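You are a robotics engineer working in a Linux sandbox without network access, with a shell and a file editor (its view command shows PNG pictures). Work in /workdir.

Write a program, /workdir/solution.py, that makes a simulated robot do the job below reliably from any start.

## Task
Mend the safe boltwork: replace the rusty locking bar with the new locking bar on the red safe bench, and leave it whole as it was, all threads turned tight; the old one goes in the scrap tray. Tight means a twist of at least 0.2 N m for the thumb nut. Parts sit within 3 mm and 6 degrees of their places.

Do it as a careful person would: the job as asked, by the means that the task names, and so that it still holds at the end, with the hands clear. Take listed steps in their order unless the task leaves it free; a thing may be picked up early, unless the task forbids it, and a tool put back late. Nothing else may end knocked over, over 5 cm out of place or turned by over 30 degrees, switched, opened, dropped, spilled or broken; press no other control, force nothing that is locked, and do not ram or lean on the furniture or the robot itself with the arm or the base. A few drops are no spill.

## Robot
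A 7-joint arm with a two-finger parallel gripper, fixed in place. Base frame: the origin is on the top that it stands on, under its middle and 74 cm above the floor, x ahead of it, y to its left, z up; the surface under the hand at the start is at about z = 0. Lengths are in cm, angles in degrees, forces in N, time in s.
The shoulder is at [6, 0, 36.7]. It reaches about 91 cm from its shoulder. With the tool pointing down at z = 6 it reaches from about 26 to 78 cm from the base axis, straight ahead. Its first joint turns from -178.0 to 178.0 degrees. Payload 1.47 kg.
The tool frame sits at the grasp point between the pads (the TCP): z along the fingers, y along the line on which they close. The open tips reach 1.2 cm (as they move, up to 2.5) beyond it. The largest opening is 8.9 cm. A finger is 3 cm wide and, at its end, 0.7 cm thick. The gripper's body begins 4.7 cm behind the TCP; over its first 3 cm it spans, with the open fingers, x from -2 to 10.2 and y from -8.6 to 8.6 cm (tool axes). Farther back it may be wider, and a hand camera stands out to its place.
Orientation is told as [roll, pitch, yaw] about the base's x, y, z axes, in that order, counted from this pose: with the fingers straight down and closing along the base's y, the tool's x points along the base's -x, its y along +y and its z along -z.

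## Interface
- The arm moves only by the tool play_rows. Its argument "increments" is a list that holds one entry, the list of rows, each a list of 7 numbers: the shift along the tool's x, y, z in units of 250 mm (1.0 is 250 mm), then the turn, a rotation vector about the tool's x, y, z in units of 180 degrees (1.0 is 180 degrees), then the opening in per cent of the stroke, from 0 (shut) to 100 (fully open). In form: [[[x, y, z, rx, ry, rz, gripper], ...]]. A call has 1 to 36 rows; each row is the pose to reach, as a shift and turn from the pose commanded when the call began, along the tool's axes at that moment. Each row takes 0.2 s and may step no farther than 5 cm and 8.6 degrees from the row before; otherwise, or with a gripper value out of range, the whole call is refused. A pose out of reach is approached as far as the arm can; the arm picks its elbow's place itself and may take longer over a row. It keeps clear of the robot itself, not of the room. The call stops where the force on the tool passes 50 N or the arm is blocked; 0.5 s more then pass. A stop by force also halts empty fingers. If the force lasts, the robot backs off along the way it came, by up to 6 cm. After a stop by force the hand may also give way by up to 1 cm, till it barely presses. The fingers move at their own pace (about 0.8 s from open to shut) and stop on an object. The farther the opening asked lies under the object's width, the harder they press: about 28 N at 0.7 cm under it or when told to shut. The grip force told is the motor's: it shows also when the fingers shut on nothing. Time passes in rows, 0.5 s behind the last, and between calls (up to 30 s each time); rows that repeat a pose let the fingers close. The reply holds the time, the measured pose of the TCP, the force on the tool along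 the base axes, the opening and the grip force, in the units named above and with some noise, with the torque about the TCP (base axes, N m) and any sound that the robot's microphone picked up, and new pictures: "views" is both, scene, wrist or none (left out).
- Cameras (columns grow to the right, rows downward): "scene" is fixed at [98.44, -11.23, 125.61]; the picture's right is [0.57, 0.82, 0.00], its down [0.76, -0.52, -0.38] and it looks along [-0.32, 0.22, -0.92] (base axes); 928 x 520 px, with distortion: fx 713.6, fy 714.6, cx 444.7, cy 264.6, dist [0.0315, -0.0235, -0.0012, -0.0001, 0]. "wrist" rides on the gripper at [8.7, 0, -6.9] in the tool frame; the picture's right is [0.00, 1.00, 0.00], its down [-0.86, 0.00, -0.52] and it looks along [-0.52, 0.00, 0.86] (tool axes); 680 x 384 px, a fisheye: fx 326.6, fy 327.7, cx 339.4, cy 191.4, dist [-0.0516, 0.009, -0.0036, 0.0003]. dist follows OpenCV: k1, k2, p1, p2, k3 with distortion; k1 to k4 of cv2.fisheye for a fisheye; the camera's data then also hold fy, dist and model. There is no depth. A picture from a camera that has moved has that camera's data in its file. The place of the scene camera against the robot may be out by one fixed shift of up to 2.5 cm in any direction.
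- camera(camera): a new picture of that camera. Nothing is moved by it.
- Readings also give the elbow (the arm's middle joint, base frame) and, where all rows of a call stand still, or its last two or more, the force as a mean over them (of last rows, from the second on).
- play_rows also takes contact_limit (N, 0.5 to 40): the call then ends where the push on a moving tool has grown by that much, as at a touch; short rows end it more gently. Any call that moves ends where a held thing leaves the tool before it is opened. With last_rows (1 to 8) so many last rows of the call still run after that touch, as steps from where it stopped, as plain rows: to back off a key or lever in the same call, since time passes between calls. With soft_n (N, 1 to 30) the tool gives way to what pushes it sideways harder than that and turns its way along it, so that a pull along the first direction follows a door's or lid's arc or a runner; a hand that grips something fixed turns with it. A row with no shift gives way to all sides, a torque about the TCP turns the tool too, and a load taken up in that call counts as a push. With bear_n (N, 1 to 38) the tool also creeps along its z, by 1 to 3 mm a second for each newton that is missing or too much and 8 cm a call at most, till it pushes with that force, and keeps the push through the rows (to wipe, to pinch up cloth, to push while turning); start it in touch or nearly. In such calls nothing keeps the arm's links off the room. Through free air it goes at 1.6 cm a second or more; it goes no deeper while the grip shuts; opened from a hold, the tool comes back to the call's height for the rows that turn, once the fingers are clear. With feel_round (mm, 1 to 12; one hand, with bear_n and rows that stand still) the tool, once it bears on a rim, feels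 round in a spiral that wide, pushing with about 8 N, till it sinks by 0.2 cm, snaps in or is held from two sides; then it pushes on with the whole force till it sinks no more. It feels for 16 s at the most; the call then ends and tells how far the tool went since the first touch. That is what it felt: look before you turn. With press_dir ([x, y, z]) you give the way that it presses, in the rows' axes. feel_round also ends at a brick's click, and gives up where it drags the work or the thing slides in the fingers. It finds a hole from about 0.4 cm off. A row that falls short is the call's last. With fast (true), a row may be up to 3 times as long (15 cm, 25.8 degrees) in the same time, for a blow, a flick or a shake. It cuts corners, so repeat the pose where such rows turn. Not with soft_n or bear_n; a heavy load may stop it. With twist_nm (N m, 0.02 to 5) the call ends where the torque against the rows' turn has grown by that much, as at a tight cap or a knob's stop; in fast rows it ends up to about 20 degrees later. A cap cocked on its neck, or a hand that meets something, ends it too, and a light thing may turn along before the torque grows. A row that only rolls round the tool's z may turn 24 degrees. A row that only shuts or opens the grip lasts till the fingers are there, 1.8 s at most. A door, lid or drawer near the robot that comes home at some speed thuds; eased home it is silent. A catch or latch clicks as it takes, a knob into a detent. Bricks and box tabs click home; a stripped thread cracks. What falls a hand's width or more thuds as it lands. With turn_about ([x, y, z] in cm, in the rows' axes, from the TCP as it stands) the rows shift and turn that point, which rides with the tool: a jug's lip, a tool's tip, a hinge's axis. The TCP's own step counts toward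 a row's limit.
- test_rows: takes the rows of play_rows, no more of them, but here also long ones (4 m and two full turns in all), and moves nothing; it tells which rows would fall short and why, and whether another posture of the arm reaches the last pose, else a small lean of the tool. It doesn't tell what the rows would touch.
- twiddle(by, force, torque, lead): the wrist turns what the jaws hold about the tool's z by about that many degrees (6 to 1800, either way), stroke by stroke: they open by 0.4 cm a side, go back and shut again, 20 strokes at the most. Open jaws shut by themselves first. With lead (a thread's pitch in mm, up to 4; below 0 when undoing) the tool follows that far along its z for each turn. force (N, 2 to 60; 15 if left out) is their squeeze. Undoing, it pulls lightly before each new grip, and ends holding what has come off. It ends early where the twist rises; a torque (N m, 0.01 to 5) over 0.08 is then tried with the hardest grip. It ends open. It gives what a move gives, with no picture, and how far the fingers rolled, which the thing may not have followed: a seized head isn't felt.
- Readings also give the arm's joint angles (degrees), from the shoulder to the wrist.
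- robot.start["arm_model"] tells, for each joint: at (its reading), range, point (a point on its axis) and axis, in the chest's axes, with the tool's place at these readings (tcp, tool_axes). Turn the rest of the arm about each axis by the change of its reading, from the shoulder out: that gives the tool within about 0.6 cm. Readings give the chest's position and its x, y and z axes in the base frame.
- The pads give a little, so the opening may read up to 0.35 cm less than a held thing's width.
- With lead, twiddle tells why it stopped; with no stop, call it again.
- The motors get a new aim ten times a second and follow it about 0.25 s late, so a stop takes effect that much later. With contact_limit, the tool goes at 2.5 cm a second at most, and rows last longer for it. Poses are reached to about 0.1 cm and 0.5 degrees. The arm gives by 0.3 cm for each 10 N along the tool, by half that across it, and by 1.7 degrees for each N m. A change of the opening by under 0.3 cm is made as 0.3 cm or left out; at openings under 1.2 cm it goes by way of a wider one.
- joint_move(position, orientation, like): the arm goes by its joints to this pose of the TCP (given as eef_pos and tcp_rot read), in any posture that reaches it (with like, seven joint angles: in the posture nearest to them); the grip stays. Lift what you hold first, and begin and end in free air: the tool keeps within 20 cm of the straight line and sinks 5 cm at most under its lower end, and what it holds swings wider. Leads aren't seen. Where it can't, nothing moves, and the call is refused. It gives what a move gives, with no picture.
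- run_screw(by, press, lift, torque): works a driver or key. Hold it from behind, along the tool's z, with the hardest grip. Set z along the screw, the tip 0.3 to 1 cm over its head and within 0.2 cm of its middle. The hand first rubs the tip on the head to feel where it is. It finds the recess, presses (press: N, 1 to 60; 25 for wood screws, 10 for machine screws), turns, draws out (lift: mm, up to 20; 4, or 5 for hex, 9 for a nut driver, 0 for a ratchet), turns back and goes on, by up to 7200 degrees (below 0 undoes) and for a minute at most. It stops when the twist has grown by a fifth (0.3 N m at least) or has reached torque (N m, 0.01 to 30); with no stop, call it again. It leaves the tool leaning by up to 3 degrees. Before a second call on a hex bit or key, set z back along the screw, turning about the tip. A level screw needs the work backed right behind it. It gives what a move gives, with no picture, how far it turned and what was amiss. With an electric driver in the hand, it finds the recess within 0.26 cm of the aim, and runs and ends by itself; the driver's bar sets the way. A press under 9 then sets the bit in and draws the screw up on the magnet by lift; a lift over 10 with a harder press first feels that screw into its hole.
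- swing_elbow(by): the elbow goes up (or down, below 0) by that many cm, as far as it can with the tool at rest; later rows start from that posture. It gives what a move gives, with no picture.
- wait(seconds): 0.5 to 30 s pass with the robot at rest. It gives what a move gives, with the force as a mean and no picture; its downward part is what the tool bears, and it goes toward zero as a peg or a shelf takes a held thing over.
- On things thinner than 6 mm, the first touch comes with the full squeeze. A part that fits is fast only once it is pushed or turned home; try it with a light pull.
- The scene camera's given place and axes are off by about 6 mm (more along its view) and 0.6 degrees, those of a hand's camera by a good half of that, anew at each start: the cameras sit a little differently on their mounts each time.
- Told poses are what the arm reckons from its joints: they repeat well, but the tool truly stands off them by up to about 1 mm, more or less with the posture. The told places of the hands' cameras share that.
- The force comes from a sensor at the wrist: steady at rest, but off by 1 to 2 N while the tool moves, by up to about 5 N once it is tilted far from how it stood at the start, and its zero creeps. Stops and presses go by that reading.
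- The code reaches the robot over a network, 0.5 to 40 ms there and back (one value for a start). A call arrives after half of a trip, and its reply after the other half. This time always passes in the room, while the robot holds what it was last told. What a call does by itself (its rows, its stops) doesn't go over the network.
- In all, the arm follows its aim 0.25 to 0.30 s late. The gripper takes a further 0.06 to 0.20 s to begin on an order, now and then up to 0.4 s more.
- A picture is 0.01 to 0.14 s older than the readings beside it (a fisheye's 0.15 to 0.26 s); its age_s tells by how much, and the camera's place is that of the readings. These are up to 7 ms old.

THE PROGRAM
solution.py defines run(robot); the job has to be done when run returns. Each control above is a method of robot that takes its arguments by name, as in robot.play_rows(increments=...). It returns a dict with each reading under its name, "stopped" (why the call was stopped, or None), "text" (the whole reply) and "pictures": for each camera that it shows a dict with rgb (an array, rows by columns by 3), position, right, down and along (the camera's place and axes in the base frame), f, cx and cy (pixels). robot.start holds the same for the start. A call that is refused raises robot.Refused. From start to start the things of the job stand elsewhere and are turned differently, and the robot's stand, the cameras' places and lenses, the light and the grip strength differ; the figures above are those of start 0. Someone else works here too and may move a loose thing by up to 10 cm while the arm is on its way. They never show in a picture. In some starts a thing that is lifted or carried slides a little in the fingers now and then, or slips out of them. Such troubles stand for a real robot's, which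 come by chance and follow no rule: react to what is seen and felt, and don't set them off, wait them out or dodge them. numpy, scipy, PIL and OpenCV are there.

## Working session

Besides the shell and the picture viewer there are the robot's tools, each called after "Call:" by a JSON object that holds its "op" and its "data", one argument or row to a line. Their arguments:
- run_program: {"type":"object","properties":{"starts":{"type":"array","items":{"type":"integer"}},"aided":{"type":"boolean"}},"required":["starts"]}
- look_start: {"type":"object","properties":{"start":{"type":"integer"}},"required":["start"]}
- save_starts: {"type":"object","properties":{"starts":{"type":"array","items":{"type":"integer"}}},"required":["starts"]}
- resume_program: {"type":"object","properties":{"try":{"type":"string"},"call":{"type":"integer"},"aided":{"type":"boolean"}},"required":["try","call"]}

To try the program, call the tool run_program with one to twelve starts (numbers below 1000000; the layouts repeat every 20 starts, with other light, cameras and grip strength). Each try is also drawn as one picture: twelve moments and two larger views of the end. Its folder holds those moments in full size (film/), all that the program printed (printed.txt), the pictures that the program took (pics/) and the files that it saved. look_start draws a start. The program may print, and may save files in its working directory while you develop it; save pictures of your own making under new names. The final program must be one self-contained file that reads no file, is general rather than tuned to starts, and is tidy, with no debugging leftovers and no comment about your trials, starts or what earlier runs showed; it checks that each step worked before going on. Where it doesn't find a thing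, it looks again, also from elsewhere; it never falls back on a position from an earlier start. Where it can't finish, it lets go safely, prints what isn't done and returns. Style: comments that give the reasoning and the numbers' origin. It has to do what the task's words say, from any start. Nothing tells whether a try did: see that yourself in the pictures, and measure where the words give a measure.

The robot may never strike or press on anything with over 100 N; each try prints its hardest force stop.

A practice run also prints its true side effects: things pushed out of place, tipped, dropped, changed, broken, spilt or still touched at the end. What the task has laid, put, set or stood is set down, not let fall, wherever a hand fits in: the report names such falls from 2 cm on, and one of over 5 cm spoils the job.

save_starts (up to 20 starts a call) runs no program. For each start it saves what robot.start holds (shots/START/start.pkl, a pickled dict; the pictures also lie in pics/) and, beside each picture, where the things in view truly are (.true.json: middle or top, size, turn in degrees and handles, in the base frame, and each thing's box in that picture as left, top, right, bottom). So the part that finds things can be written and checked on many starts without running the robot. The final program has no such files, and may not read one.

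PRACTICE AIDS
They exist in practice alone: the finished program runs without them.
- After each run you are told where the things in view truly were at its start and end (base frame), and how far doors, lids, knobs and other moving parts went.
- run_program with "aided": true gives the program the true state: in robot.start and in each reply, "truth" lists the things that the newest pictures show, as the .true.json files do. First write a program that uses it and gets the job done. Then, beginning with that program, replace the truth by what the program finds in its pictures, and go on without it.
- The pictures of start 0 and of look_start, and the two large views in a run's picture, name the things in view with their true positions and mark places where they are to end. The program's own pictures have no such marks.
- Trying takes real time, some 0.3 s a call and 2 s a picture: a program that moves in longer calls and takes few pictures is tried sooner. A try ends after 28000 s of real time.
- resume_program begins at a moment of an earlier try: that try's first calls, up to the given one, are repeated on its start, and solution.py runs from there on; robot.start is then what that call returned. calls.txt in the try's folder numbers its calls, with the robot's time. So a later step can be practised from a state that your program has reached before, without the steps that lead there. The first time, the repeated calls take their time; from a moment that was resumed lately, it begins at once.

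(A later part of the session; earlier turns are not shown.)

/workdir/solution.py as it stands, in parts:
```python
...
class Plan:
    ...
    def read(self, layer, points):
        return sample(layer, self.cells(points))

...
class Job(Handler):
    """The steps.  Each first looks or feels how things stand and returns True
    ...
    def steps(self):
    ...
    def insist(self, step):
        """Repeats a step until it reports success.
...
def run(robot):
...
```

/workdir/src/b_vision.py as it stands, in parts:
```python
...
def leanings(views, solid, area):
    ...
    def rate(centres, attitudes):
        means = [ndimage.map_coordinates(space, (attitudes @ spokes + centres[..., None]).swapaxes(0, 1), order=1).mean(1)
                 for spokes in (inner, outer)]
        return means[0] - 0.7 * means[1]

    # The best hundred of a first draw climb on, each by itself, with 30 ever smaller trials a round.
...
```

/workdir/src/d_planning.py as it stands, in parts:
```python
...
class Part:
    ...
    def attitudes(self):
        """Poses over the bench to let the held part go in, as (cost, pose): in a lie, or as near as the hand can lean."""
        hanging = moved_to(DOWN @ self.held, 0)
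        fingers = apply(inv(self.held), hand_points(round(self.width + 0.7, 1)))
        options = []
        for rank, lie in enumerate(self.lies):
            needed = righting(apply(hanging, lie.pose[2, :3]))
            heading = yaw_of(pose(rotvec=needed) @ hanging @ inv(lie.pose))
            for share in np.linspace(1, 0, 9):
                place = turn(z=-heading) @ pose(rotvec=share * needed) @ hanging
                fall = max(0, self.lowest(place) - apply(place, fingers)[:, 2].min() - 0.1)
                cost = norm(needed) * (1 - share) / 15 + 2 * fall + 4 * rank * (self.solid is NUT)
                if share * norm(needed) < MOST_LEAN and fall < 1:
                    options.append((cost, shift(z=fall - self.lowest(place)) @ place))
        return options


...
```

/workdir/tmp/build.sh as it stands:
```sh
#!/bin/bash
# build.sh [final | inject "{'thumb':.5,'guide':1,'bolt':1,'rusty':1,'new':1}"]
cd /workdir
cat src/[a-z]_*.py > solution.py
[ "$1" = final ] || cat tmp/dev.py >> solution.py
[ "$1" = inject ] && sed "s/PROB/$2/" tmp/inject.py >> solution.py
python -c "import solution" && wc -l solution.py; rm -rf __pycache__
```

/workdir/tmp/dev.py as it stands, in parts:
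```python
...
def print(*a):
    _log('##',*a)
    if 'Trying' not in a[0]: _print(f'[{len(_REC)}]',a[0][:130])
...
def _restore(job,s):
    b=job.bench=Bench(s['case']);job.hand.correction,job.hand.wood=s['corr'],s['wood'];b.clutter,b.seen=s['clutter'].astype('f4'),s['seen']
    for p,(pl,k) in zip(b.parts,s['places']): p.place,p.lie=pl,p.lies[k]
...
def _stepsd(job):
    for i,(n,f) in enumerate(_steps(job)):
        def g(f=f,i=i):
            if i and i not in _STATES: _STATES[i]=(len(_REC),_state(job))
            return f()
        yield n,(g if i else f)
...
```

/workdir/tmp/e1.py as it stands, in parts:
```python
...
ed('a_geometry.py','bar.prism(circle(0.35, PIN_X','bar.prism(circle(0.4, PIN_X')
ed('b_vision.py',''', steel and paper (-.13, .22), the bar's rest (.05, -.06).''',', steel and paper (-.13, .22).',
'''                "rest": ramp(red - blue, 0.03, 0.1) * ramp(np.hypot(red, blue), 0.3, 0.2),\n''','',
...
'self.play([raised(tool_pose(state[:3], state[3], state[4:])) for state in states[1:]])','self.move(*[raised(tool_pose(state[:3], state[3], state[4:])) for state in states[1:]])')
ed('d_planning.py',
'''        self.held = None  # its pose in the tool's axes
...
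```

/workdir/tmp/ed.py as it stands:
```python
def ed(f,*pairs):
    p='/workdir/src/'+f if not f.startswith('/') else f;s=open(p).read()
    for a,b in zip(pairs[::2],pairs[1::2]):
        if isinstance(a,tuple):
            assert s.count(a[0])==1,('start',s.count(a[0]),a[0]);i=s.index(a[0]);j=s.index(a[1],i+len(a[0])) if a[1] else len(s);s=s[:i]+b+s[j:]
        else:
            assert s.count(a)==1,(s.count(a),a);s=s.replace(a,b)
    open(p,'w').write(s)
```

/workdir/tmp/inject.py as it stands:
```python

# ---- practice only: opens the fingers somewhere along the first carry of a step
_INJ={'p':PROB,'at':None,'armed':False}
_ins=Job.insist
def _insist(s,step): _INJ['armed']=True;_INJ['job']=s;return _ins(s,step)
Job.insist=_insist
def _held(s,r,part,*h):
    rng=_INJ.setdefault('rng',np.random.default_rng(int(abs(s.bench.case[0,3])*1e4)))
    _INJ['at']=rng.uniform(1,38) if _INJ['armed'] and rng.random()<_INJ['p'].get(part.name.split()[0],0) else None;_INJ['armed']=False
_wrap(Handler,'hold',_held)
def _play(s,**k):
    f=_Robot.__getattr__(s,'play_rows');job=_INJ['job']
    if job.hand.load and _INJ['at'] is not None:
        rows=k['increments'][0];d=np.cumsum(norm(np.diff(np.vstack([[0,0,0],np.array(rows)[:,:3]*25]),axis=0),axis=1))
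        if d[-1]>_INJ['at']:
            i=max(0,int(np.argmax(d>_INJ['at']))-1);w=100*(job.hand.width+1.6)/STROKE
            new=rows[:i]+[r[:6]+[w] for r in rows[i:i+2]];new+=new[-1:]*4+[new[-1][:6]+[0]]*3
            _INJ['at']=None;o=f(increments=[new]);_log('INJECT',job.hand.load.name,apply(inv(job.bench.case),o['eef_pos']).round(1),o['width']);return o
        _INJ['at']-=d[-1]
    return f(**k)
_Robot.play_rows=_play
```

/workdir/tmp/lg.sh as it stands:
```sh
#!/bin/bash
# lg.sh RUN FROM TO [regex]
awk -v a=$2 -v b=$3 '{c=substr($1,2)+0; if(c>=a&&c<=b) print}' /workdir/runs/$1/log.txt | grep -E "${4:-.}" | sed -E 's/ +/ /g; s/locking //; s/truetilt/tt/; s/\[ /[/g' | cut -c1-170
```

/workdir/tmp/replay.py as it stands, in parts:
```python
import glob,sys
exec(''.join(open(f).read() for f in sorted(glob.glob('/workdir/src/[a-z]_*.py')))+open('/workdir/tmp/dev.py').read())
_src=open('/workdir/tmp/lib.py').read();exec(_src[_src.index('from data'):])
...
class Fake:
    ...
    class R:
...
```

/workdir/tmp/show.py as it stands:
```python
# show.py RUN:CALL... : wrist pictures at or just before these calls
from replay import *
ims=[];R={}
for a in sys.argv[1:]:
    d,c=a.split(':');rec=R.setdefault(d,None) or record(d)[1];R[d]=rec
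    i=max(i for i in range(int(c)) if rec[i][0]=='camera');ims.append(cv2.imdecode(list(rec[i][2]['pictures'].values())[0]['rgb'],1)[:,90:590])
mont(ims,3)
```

```bash
cd /workdir && cat > /tmp/e.py <<'EOF'
import sys; sys.path.insert(0,'/workdir/tmp')
from ed import ed
ed('b_vision.py',
"""        means = [ndimage.map_coordinates(space, (attitudes @ spokes + centres[..., None]).swapaxes(0, 1), order=1).mean(1)
                 for spokes in (inner, outer)]
        return means[0] - 0.7 * means[1]
""",
"""        probes = [(attitudes @ spokes + centres[..., None]).swapaxes(0, 1) for spokes in (inner, outer)]
        inside, outside = (ndimage.map_coordinates(space, spots, order=1).mean(1) for spots in probes)
        return inside - 0.7 * outside
""")
ed('d_planning.py',
"""        \"\"\"Poses over the bench to let the held part go in, as (cost, pose): in a lie, or as near as the hand can lean.\"\"\"
""",
"""        \"\"\"Poses to let the held part go in, as (cost, pose): in a lie, or as near to it as the hand can lean.\"\"\"
""")
EOF
python /tmp/e.py; tmp/build.sh inject "{'thumb':.7,'guide':.3,'bolt':.3,'rusty':.6,'new':.8}"; grep -n "_INJ=" runs/017_start65/solution.py; df -h /workdir | tail -1
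```

```text
1875 solution.py
1838:_INJ={'p':{'thumb':.7,'guide':.3,'bolt':.3,'rusty':.6,'new':.8},'at':None,'armed':False}
/dev/vda        252G  2.6G   79G   4% /
```

Call:
{"op": "run_program", "data": {
  "starts": [65,59,68,69,70,71],
  "aided": true
}}

```text
start 65: the program ran to its end; ended at 1739 s after 665 calls; force stops 0; side effects: sd nut1 on the floor; picture: runs/018_start65/film.png
truly, at the start (base frame, cm): locking bar middle [48.2, -19.9, 6.9], turned -45.0 degrees; locking bar middle [53.1, -35.8, 2.0], turned 51.0 degrees; locking bar middle [55.3, -12.9, 6.9], turned -45.0 degrees; bolt carrier middle [46.8, -11.5, 7.6], turned -45.0 degrees; guide strap middle [54.0, -18.7, 7.6], turned -45.0 degrees; thumb nut middle [52.3, -20.4, 8.8], turned -45.0 degrees; thumb nut middle [55.8, -16.9, 8.8], turned -45.0 degrees; rusty locking bar middle [51.8, -16.4, 6.9], turned -45.0 degrees; scrap tray top [68.3, -19.2, 0.4], turned -151.0 degrees
truly, at the end (base frame, cm): locking bar middle [48.2, -20.0, 6.9], turned -45.0 degrees; locking bar middle [51.7, -16.5, 6.9], turned -44.0 degrees; locking bar middle [55.3, -12.9, 6.9], turned -45.0 degrees; bolt carrier middle [46.9, -11.6, 7.6], turned -45.0 degrees; guide strap middle [54.1, -18.6, 7.6], turned -45.0 degrees; thumb nut middle [54.7, -30.0, 0.8], turned -50.0 degrees; rusty locking bar middle [68.2, -19.2, 2.1], turned 14.0 degrees; scrap tray top [68.3, -19.2, 0.4], turned -151.0 degrees; motor block middle [42.4, -42.4, 1.1], turned -59.0 degrees
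[664] Stopped because the thumb nut is nowhere to be seen. Not done: tightening thumb nut 1; tightening thumb nut 2; checking that the r

start 59: the program ran to its end; ended at 1171 s after 360 calls; force stops 0; side effects: sd rusty was dropped, not set down; picture: runs/018_start59/film.png
truly, at the start (base frame, cm): locking bar middle [53.2, -40.0, 6.9], turned 0.0 degrees; locking bar middle [59.0, -50.8, 1.7], turned -134.0 degrees; locking bar middle [53.2, -30.0, 6.9], turned 0.0 degrees; bolt carrier middle [46.2, -35.0, 7.6], turned 0.0 degrees; guide strap middle [56.4, -35.0, 7.6], turned 0.0 degrees; thumb nut middle [56.4, -37.5, 8.8], turned 0.0 degrees; thumb nut middle [56.4, -32.5, 8.8], turned 0.0 degrees; rusty locking bar middle [53.2, -35.0, 6.9], turned 0.0 degrees; scrap tray top [71.7, -30.7, 0.4], turned 157.0 degrees; leaflet middle [62.8, -9.7, 13.3], turned -2.0 degrees
truly, at the end (base frame, cm): locking bar middle [53.2, -40.0, 6.9], turned 0.0 degrees; locking bar middle [59.0, -50.8, 1.7], turned -134.0 degrees; locking bar middle [53.2, -30.0, 6.9], turned 0.0 degrees; bolt carrier middle [23.0, -37.4, 0.4], turned -62.0 degrees; guide strap middle [30.8, -56.0, 0.4], turned 24.0 degrees; thumb nut middle [64.0, -44.9, 0.8], turned 179.0 degrees; thumb nut middle [42.9, -51.5, 0.8], turned 104.0 degrees; rusty locking bar middle [62.1, -33.7, 1.0], turned -22.0 degrees; scrap tray top [72.2, -30.4, 0.4], turned 156.0 degrees; scrap tray middle [72.2, -30.4, 1.2], turned 156.0 degrees; leaflet middle [62.8, -9.7, 13.3], turned -2.0 degrees; motor block middle [65.0, -60.0, 1.1], turned -14.0 degrees
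[359] Stopped because the fingers can't get at the rusty locking bar. Not done: laying the rusty bar in the scrap tray; fitting the new

start 68: the program ran to its end; ended at 1750 s after 553 calls; force stops 0; side effects: none; picture: runs/018_start68/film.png
truly, at the start (base frame, cm): locking bar middle [34.1, 41.2, 6.9], turned 45.0 degrees; locking bar middle [46.6, 42.7, 1.7], turned 71.0 degrees; locking bar middle [27.0, 48.2, 6.9], turned 45.0 degrees; bolt carrier middle [25.6, 39.8, 7.6], turned 45.0 degrees; guide strap middle [32.8, 47.0, 7.6], turned 45.0 degrees; thumb nut middle [34.6, 45.2, 8.8], turned 45.0 degrees; thumb nut middle [31.0, 48.7, 8.8], turned 45.0 degrees; rusty locking bar middle [30.5, 44.7, 6.9], turned 45.0 degrees; scrap tray top [38.1, 60.3, 0.4], turned -101.0 degrees; motor block middle [56.6, 35.4, 1.1], turned 31.0 degrees
truly, at the end (base frame, cm): locking bar middle [34.1, 41.2, 6.9], turned 45.0 degrees; locking bar middle [30.5, 44.7, 6.9], turned 45.0 degrees; locking bar middle [27.0, 48.2, 6.9], turned 45.0 degrees; bolt carrier middle [25.6, 39.8, 7.6], turned 45.0 degrees; guide strap middle [32.8, 46.9, 7.6], turned 45.0 degrees; thumb nut middle [34.6, 45.2, 8.8], turned -167.0 degrees; thumb nut middle [31.0, 48.7, 8.8], turned 35.0 degrees; rusty locking bar middle [38.1, 60.6, 1.4], turned 64.0 degrees; scrap tray top [38.2, 60.6, 0.4], turned -101.0 degrees; scrap tray middle [38.2, 60.6, 1.2], turned -101.0 degrees; leaflet middle [12.8, 76.2, 13.3], turned 47.0 degrees; motor block middle [56.6, 35.4, 1.1], turned 31.0 degrees
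[552] The boltwork is mended.

start 69: the program ran to its end; ended at 1421 s after 417 calls; force stops 0; side effects: none; picture: runs/018_start69/film.png
truly, at the start (base frame, cm): locking bar middle [53.2, 15.0, 6.9], turned 0.0 degrees; locking bar middle [51.8, 33.9, 1.7], turned 151.0 degrees; locking bar middle [53.2, 25.0, 6.9], turned 0.0 degrees; bolt carrier middle [46.3, 20.0, 7.6], turned 0.0 degrees; guide strap middle [56.4, 20.0, 7.6], turned 0.0 degrees; thumb nut middle [56.4, 17.5, 8.8], turned 0.0 degrees; thumb nut middle [56.4, 22.5, 8.8], turned 0.0 degrees; rusty locking bar middle [53.2, 20.0, 6.9], turned 0.0 degrees; scrap tray top [72.7, 23.4, 0.4], turned -160.0 degrees
truly, at the end (base frame, cm): locking bar middle [53.2, 15.0, 6.9], turned 0.0 degrees; locking bar middle [53.2, 20.0, 6.9], turned 0.0 degrees; locking bar middle [53.2, 25.0, 6.9], turned 0.0 degrees; bolt carrier middle [46.3, 20.0, 7.6], turned 0.0 degrees; guide strap middle [56.5, 20.0, 7.6], turned 0.0 degrees; thumb nut middle [56.4, 17.5, 8.8], turned -71.0 degrees; thumb nut middle [56.4, 22.5, 8.8], turned 132.0 degrees; rusty locking bar middle [72.7, 22.7, 1.4], turned 18.0 degrees; scrap tray top [72.7, 23.4, 0.4], turned -160.0 degrees; scrap tray middle [72.7, 23.4, 1.2], turned -160.0 degrees; motor block middle [65.0, -5.0, 1.1], turned -14.0 degrees; leaflet middle [46.7, 52.4, 13.3], turned 3.0 degrees
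[416] The boltwork is mended.

start 70: the program ran to its end; ended at 1743 s after 611 calls; force stops 0; side effects: none; picture: runs/018_start70/film.png
truly, at the start (base frame, cm): locking bar middle [58.8, 16.4, 6.9], turned 45.0 degrees; locking bar middle [74.2, 29.2, 2.2], turned 180.0 degrees; locking bar middle [51.8, 23.5, 6.9], turned 45.0 degrees; bolt carrier middle [50.4, 15.0, 7.6], turned 45.0 degrees; guide strap middle [57.5, 22.2, 7.6], turned 45.0 degrees; thumb nut middle [59.3, 20.5, 8.8], turned 45.0 degrees; thumb nut middle [55.8, 24.0, 8.8], turned 45.0 degrees; rusty locking bar middle [55.3, 20.0, 6.9], turned 45.0 degrees; scrap tray top [59.8, 37.0, 0.4], turned 108.0 degrees; leaflet middle [34.3, 48.0, 13.3], turned 41.0 degrees; scrap tray middle [59.8, 37.0, 1.2], turned 108.0 degrees
truly, at the end (base frame, cm): locking bar middle [58.8, 16.4, 6.9], turned 45.0 degrees; locking bar middle [55.3, 19.9, 6.9], turned 46.0 degrees; locking bar middle [51.8, 23.5, 6.9], turned 45.0 degrees; bolt carrier middle [50.4, 15.0, 7.6], turned 45.0 degrees; guide strap middle [57.6, 22.2, 7.6], turned 45.0 degrees; thumb nut middle [59.3, 20.5, 8.8], turned -60.0 degrees; thumb nut middle [62.0, 31.4, 1.6], turned 88.0 degrees; rusty locking bar middle [59.8, 36.9, 2.1], turned 92.0 degrees; scrap tray top [59.8, 37.0, 0.4], turned 108.0 degrees; scrap tray middle [59.8, 37.0, 1.2], turned 108.0 degrees; leaflet middle [34.3, 48.0, 13.3], turned 41.0 degrees; motor block middle [81.3, 10.6, 1.1], turned 31.0 degrees
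[610] Stopped because the fingers can't get at the thumb nut. Not done: tightening thumb nut 2; checking that the rusty bar is still in

start 71: the program ran to its end; ended at 1745 s after 628 calls; force stops 1, the hardest at 50 N; side effects: none; picture: runs/018_start71/film.png
truly, at the start (base frame, cm): locking bar middle [62.4, 12.9, 6.9], turned 45.0 degrees; locking bar middle [78.4, 14.6, 1.7], turned -157.0 degrees; locking bar middle [55.3, 20.0, 6.9], turned 45.0 degrees; bolt carrier middle [53.9, 11.5, 7.6], turned 45.0 degrees; guide strap middle [61.1, 18.7, 7.6], turned 45.0 degrees; thumb nut middle [62.9, 16.9, 8.8], turned 45.0 degrees; thumb nut middle [59.3, 20.5, 8.8], turned 45.0 degrees; rusty locking bar middle [58.8, 16.4, 6.9], turned 45.0 degrees; scrap tray top [62.2, 31.7, 0.4], turned -177.0 degrees; leaflet middle [31.6, 38.0, 13.3], turned 52.0 degrees
truly, at the end (base frame, cm): locking bar middle [62.4, 12.9, 6.9], turned 45.0 degrees; locking bar middle [58.9, 16.4, 6.9], turned 45.0 degrees; locking bar middle [55.3, 20.0, 6.9], turned 45.0 degrees; bolt carrier middle [54.0, 11.5, 7.6], turned 45.0 degrees; guide strap middle [61.1, 18.7, 7.6], turned 45.0 degrees; thumb nut middle [62.9, 16.9, 8.8], turned 118.0 degrees; thumb nut middle [60.3, 23.7, 0.8], turned 99.0 degrees; rusty locking bar middle [62.2, 31.7, 2.1], turned 18.0 degrees; scrap tray top [62.2, 31.7, 0.4], turned -177.0 degrees; scrap tray middle [62.2, 31.7, 1.2], turned -177.0 degrees; leaflet middle [31.6, 38.0, 13.3], turned 52.0 degrees; motor block middle [84.8, 7.1, 1.1], turned 31.0 degrees
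[627] Stopped because the fingers can't get at the thumb nut. Not done: tightening thumb nut 2; checking that the rusty bar is still in
```

```bash
cd /workdir; ls runs/018_start65; cat tmp/drops.py; for s in 65 59 70 71; do echo "=== $s"; tmp/lg.sh 018_start$s 0 9999 'INJECT|##|HEARD|STOP' | head -40; done
```

```text
calls.txt
film
film.png
log.txt
pics
printed.txt
rec.0
rec.1
rec.2
solution.py
states.pkl
import sys,glob,re
for f in sorted(glob.glob('/workdir/runs/'+sys.argv[1]+'/log.txt')):
    print(f.split('/')[-2]);L=open(f).read().split('\n');last=None
    for i,l in enumerate(L):
        m=re.search(r'INJECT (.*?) \[',l)
        if m:
            s=[x for x in L[i+1:i+14] if 'True' in x and (' see '+m[1] in x or ' survey '+m[1] in x or ' seek '+m[1] in x)][:1]
            s=re.sub(r'.*'+m[1],'',s[0]) if s else ''
            s=re.sub(r'(/\d) \S+/\d( \S+/\d)?',r'\1',s)
            print(re.sub(' +',' ',l.replace('INJECT','')+' ->'+s).replace('truetilt','tt').replace('locking ','').replace('True ','')[:150])
        elif ('##' in l and 'left the fingers' not in l) or 'STOP' in l or 'SLID' in l:
            t=l.split('] ',1)[1]
            if t!=last: print('     ',l[:110].replace('Trying again:',''))
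            last=t
=== 65
[79 518] INJECT thumb nut [7.3 0.3 8.7] 0.0
[79 518] ## Trying again: the thumb nut has left the fingers.
[108 579] STOP play_rows stopped in row 14: the held thing left the tool 0.0 [31.86, -28.19, 6.44]
[108 579] ## Trying again: the guide strap has left the fingers.
[136 632] STOP play_rows stopped in row 7: the held thing left the tool 0.0 [39.93, -22.95, 11.26]
[136 632] ## Trying again: the bolt carrier has left the fingers.
[199 754] INJECT new bar [12.1 -14.3 5.9] 0.0
[199 754] ## Trying again: the new bar has left the fingers.
[293 948] INJECT guide strap [-5.8 -17.3 9.4] 0.0
[293 948] ## Trying again: the guide strap has left the fingers.
[349 1056] INJECT thumb nut [-0.4 -1.7 12.3] 1.27
[356 1076] ## Trying again: the hand was stopped short of its aim.
[375 1106] ## Trying again: the thumb nut came to bear above the bench.
[393 1138] ## Trying again: the thumb nut came to bear above the bench.
[411 1170] ## Trying again: the thumb nut came to bear above the bench.
[429 1202] ## Trying again: the thumb nut came to bear above the bench.
[443 1230] STOP play_rows stopped in row 13: the held thing left the tool 0.0 [48.24, -32.74, 36.16]
[443 1230] HEARD thud
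[443 1230] ## Trying again: the thumb nut has left the fingers.
[444 1232] HEARD thud, thud, thud, thud
[553 1479] ## Trying again: the thumb nut is nowhere to be seen.
[664 1732] ## Stopped because the thumb nut is nowhere to be seen. Not done: tightening thumb nut 1; tightening thumb nut 2; checking that the rusty bar is still in the t
=== 59
[44 262] INJECT thumb nut [9. -11.6 7.3] 0.0
[44 262] ## Trying again: the thumb nut has left the fingers.
[77 516] INJECT thumb nut [3. 2.6 13.3] 0.0
[77 516] ## Trying again: the thumb nut has left the fingers.
[154 685] INJECT bolt carrier [-36.6 -3. 7. ] 0.0
[154 685] ## Trying again: the bolt carrier has left the fingers.
[186 752] INJECT rusty bar [12.1 0. 6.9] 0.0
[186 752] ## Trying again: the rusty bar has left the fingers.
[213 812] ## Trying again: the fingers can't get at the rusty bar.
[237 873] ## Trying again: the fingers can't get at the rusty bar.
[261 930] ## Trying again: the fingers can't get at the rusty bar.
[286 989] ## Trying again: the fingers can't get at the rusty bar.
[310 1046] ## Trying again: the fingers can't get at the rusty bar.
[335 1103] ## Trying again: the fingers can't get at the rusty bar.
[359 1164] ## Stopped because the fingers can't get at the rusty bar. Not done: laying the rusty bar in the scrap tray; fitting the new bar; refitting the bolt carrier; r
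=== 70
[48 258] INJECT thumb nut [2.6 -17.4 6.6] 0.0
[48 258] ## Trying again: the thumb nut has left the fingers.
[165 643] INJECT rusty bar [0. 0. 13.2] 0.0
[165 643] ## Trying again: the rusty bar has left the fingers.
[266 846] STOP play_rows stopped in row 12: it sank and bears again, or is held from two sides 2.01 [50.21, 14.71, 9.83]
[312 930] INJECT thumb nut [9. -13.4 6.7] 0.0
[312 930] ## Trying again: the thumb nut has left the fingers.
[399 1246] INJECT thumb nut [6. 2.5 11.3] 0.0
[399 1246] ## Trying again: the thumb nut has left the fingers.
[424 1296] ## Trying again: the fingers can't get at the thumb nut.
[457 1376] ## Trying again: the fingers can't get at the thumb nut.
[490 1450] ## Trying again: the fingers can't get at the thumb nut.
[523 1525] ## Trying again: the fingers can't get at the thumb nut.
[543 1576] ## Trying again: the fingers can't get at the thumb nut.
[577 1653] ## Trying again: the fingers can't get at the thumb nut.
[610 1735] ## Stopped because the fingers can't get at the thumb nut. Not done: tightening thumb nut 2; checking that the rusty bar is still in the tray.
=== 71
[84 519] STOP play_rows stopped in row 16: the force on the tool passed its limit at 50 N (the readings are from after the stop) 4.03 [65.69, 23.12, 2.47]
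[84 519] INJECT thumb nut [6.3 -0.1 2.5] 4.03
[186 711] INJECT new bar [9.3 -15.2 4.7] 0.0
[186 711] ## Trying again: the new bar has left the fingers.
[238 817] INJECT bolt carrier [-11.9 -1.1 12.2] 0.0
[238 817] ## Trying again: the bolt carrier has left the fingers.
[316 962] INJECT thumb nut [9. -13.4 6.7] 0.0
[316 962] ## Trying again: the thumb nut has left the fingers.
[368 1080] STOP play_rows stopped in row 16: the held thing left the tool 0.0 [68.69, 1.69, 6.89]
[368 1080] ## Trying again: the thumb nut has left the fingers.
[504 1496] INJECT thumb nut [6.5 -0.1 9.6] 0.0
[504 1496] ## Trying again: the thumb nut has left the fingers.
[520 1530] ## Trying again: the fingers can't get at the thumb nut.
[537 1563] ## Trying again: the fingers can't get at the thumb nut.
[549 1588] ## Trying again: the fingers can't get at the thumb nut.
[575 1639] ## Trying again: the fingers missed the thumb nut.
[593 1676] ## Trying again: the fingers can't get at the thumb nut.
[610 1709] ## Trying again: the fingers can't get at the thumb nut.
[627 1742] ## Stopped because the fingers can't get at the thumb nut. Not done: tightening thumb nut 2; checking that the rusty bar is still in the tray.
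```

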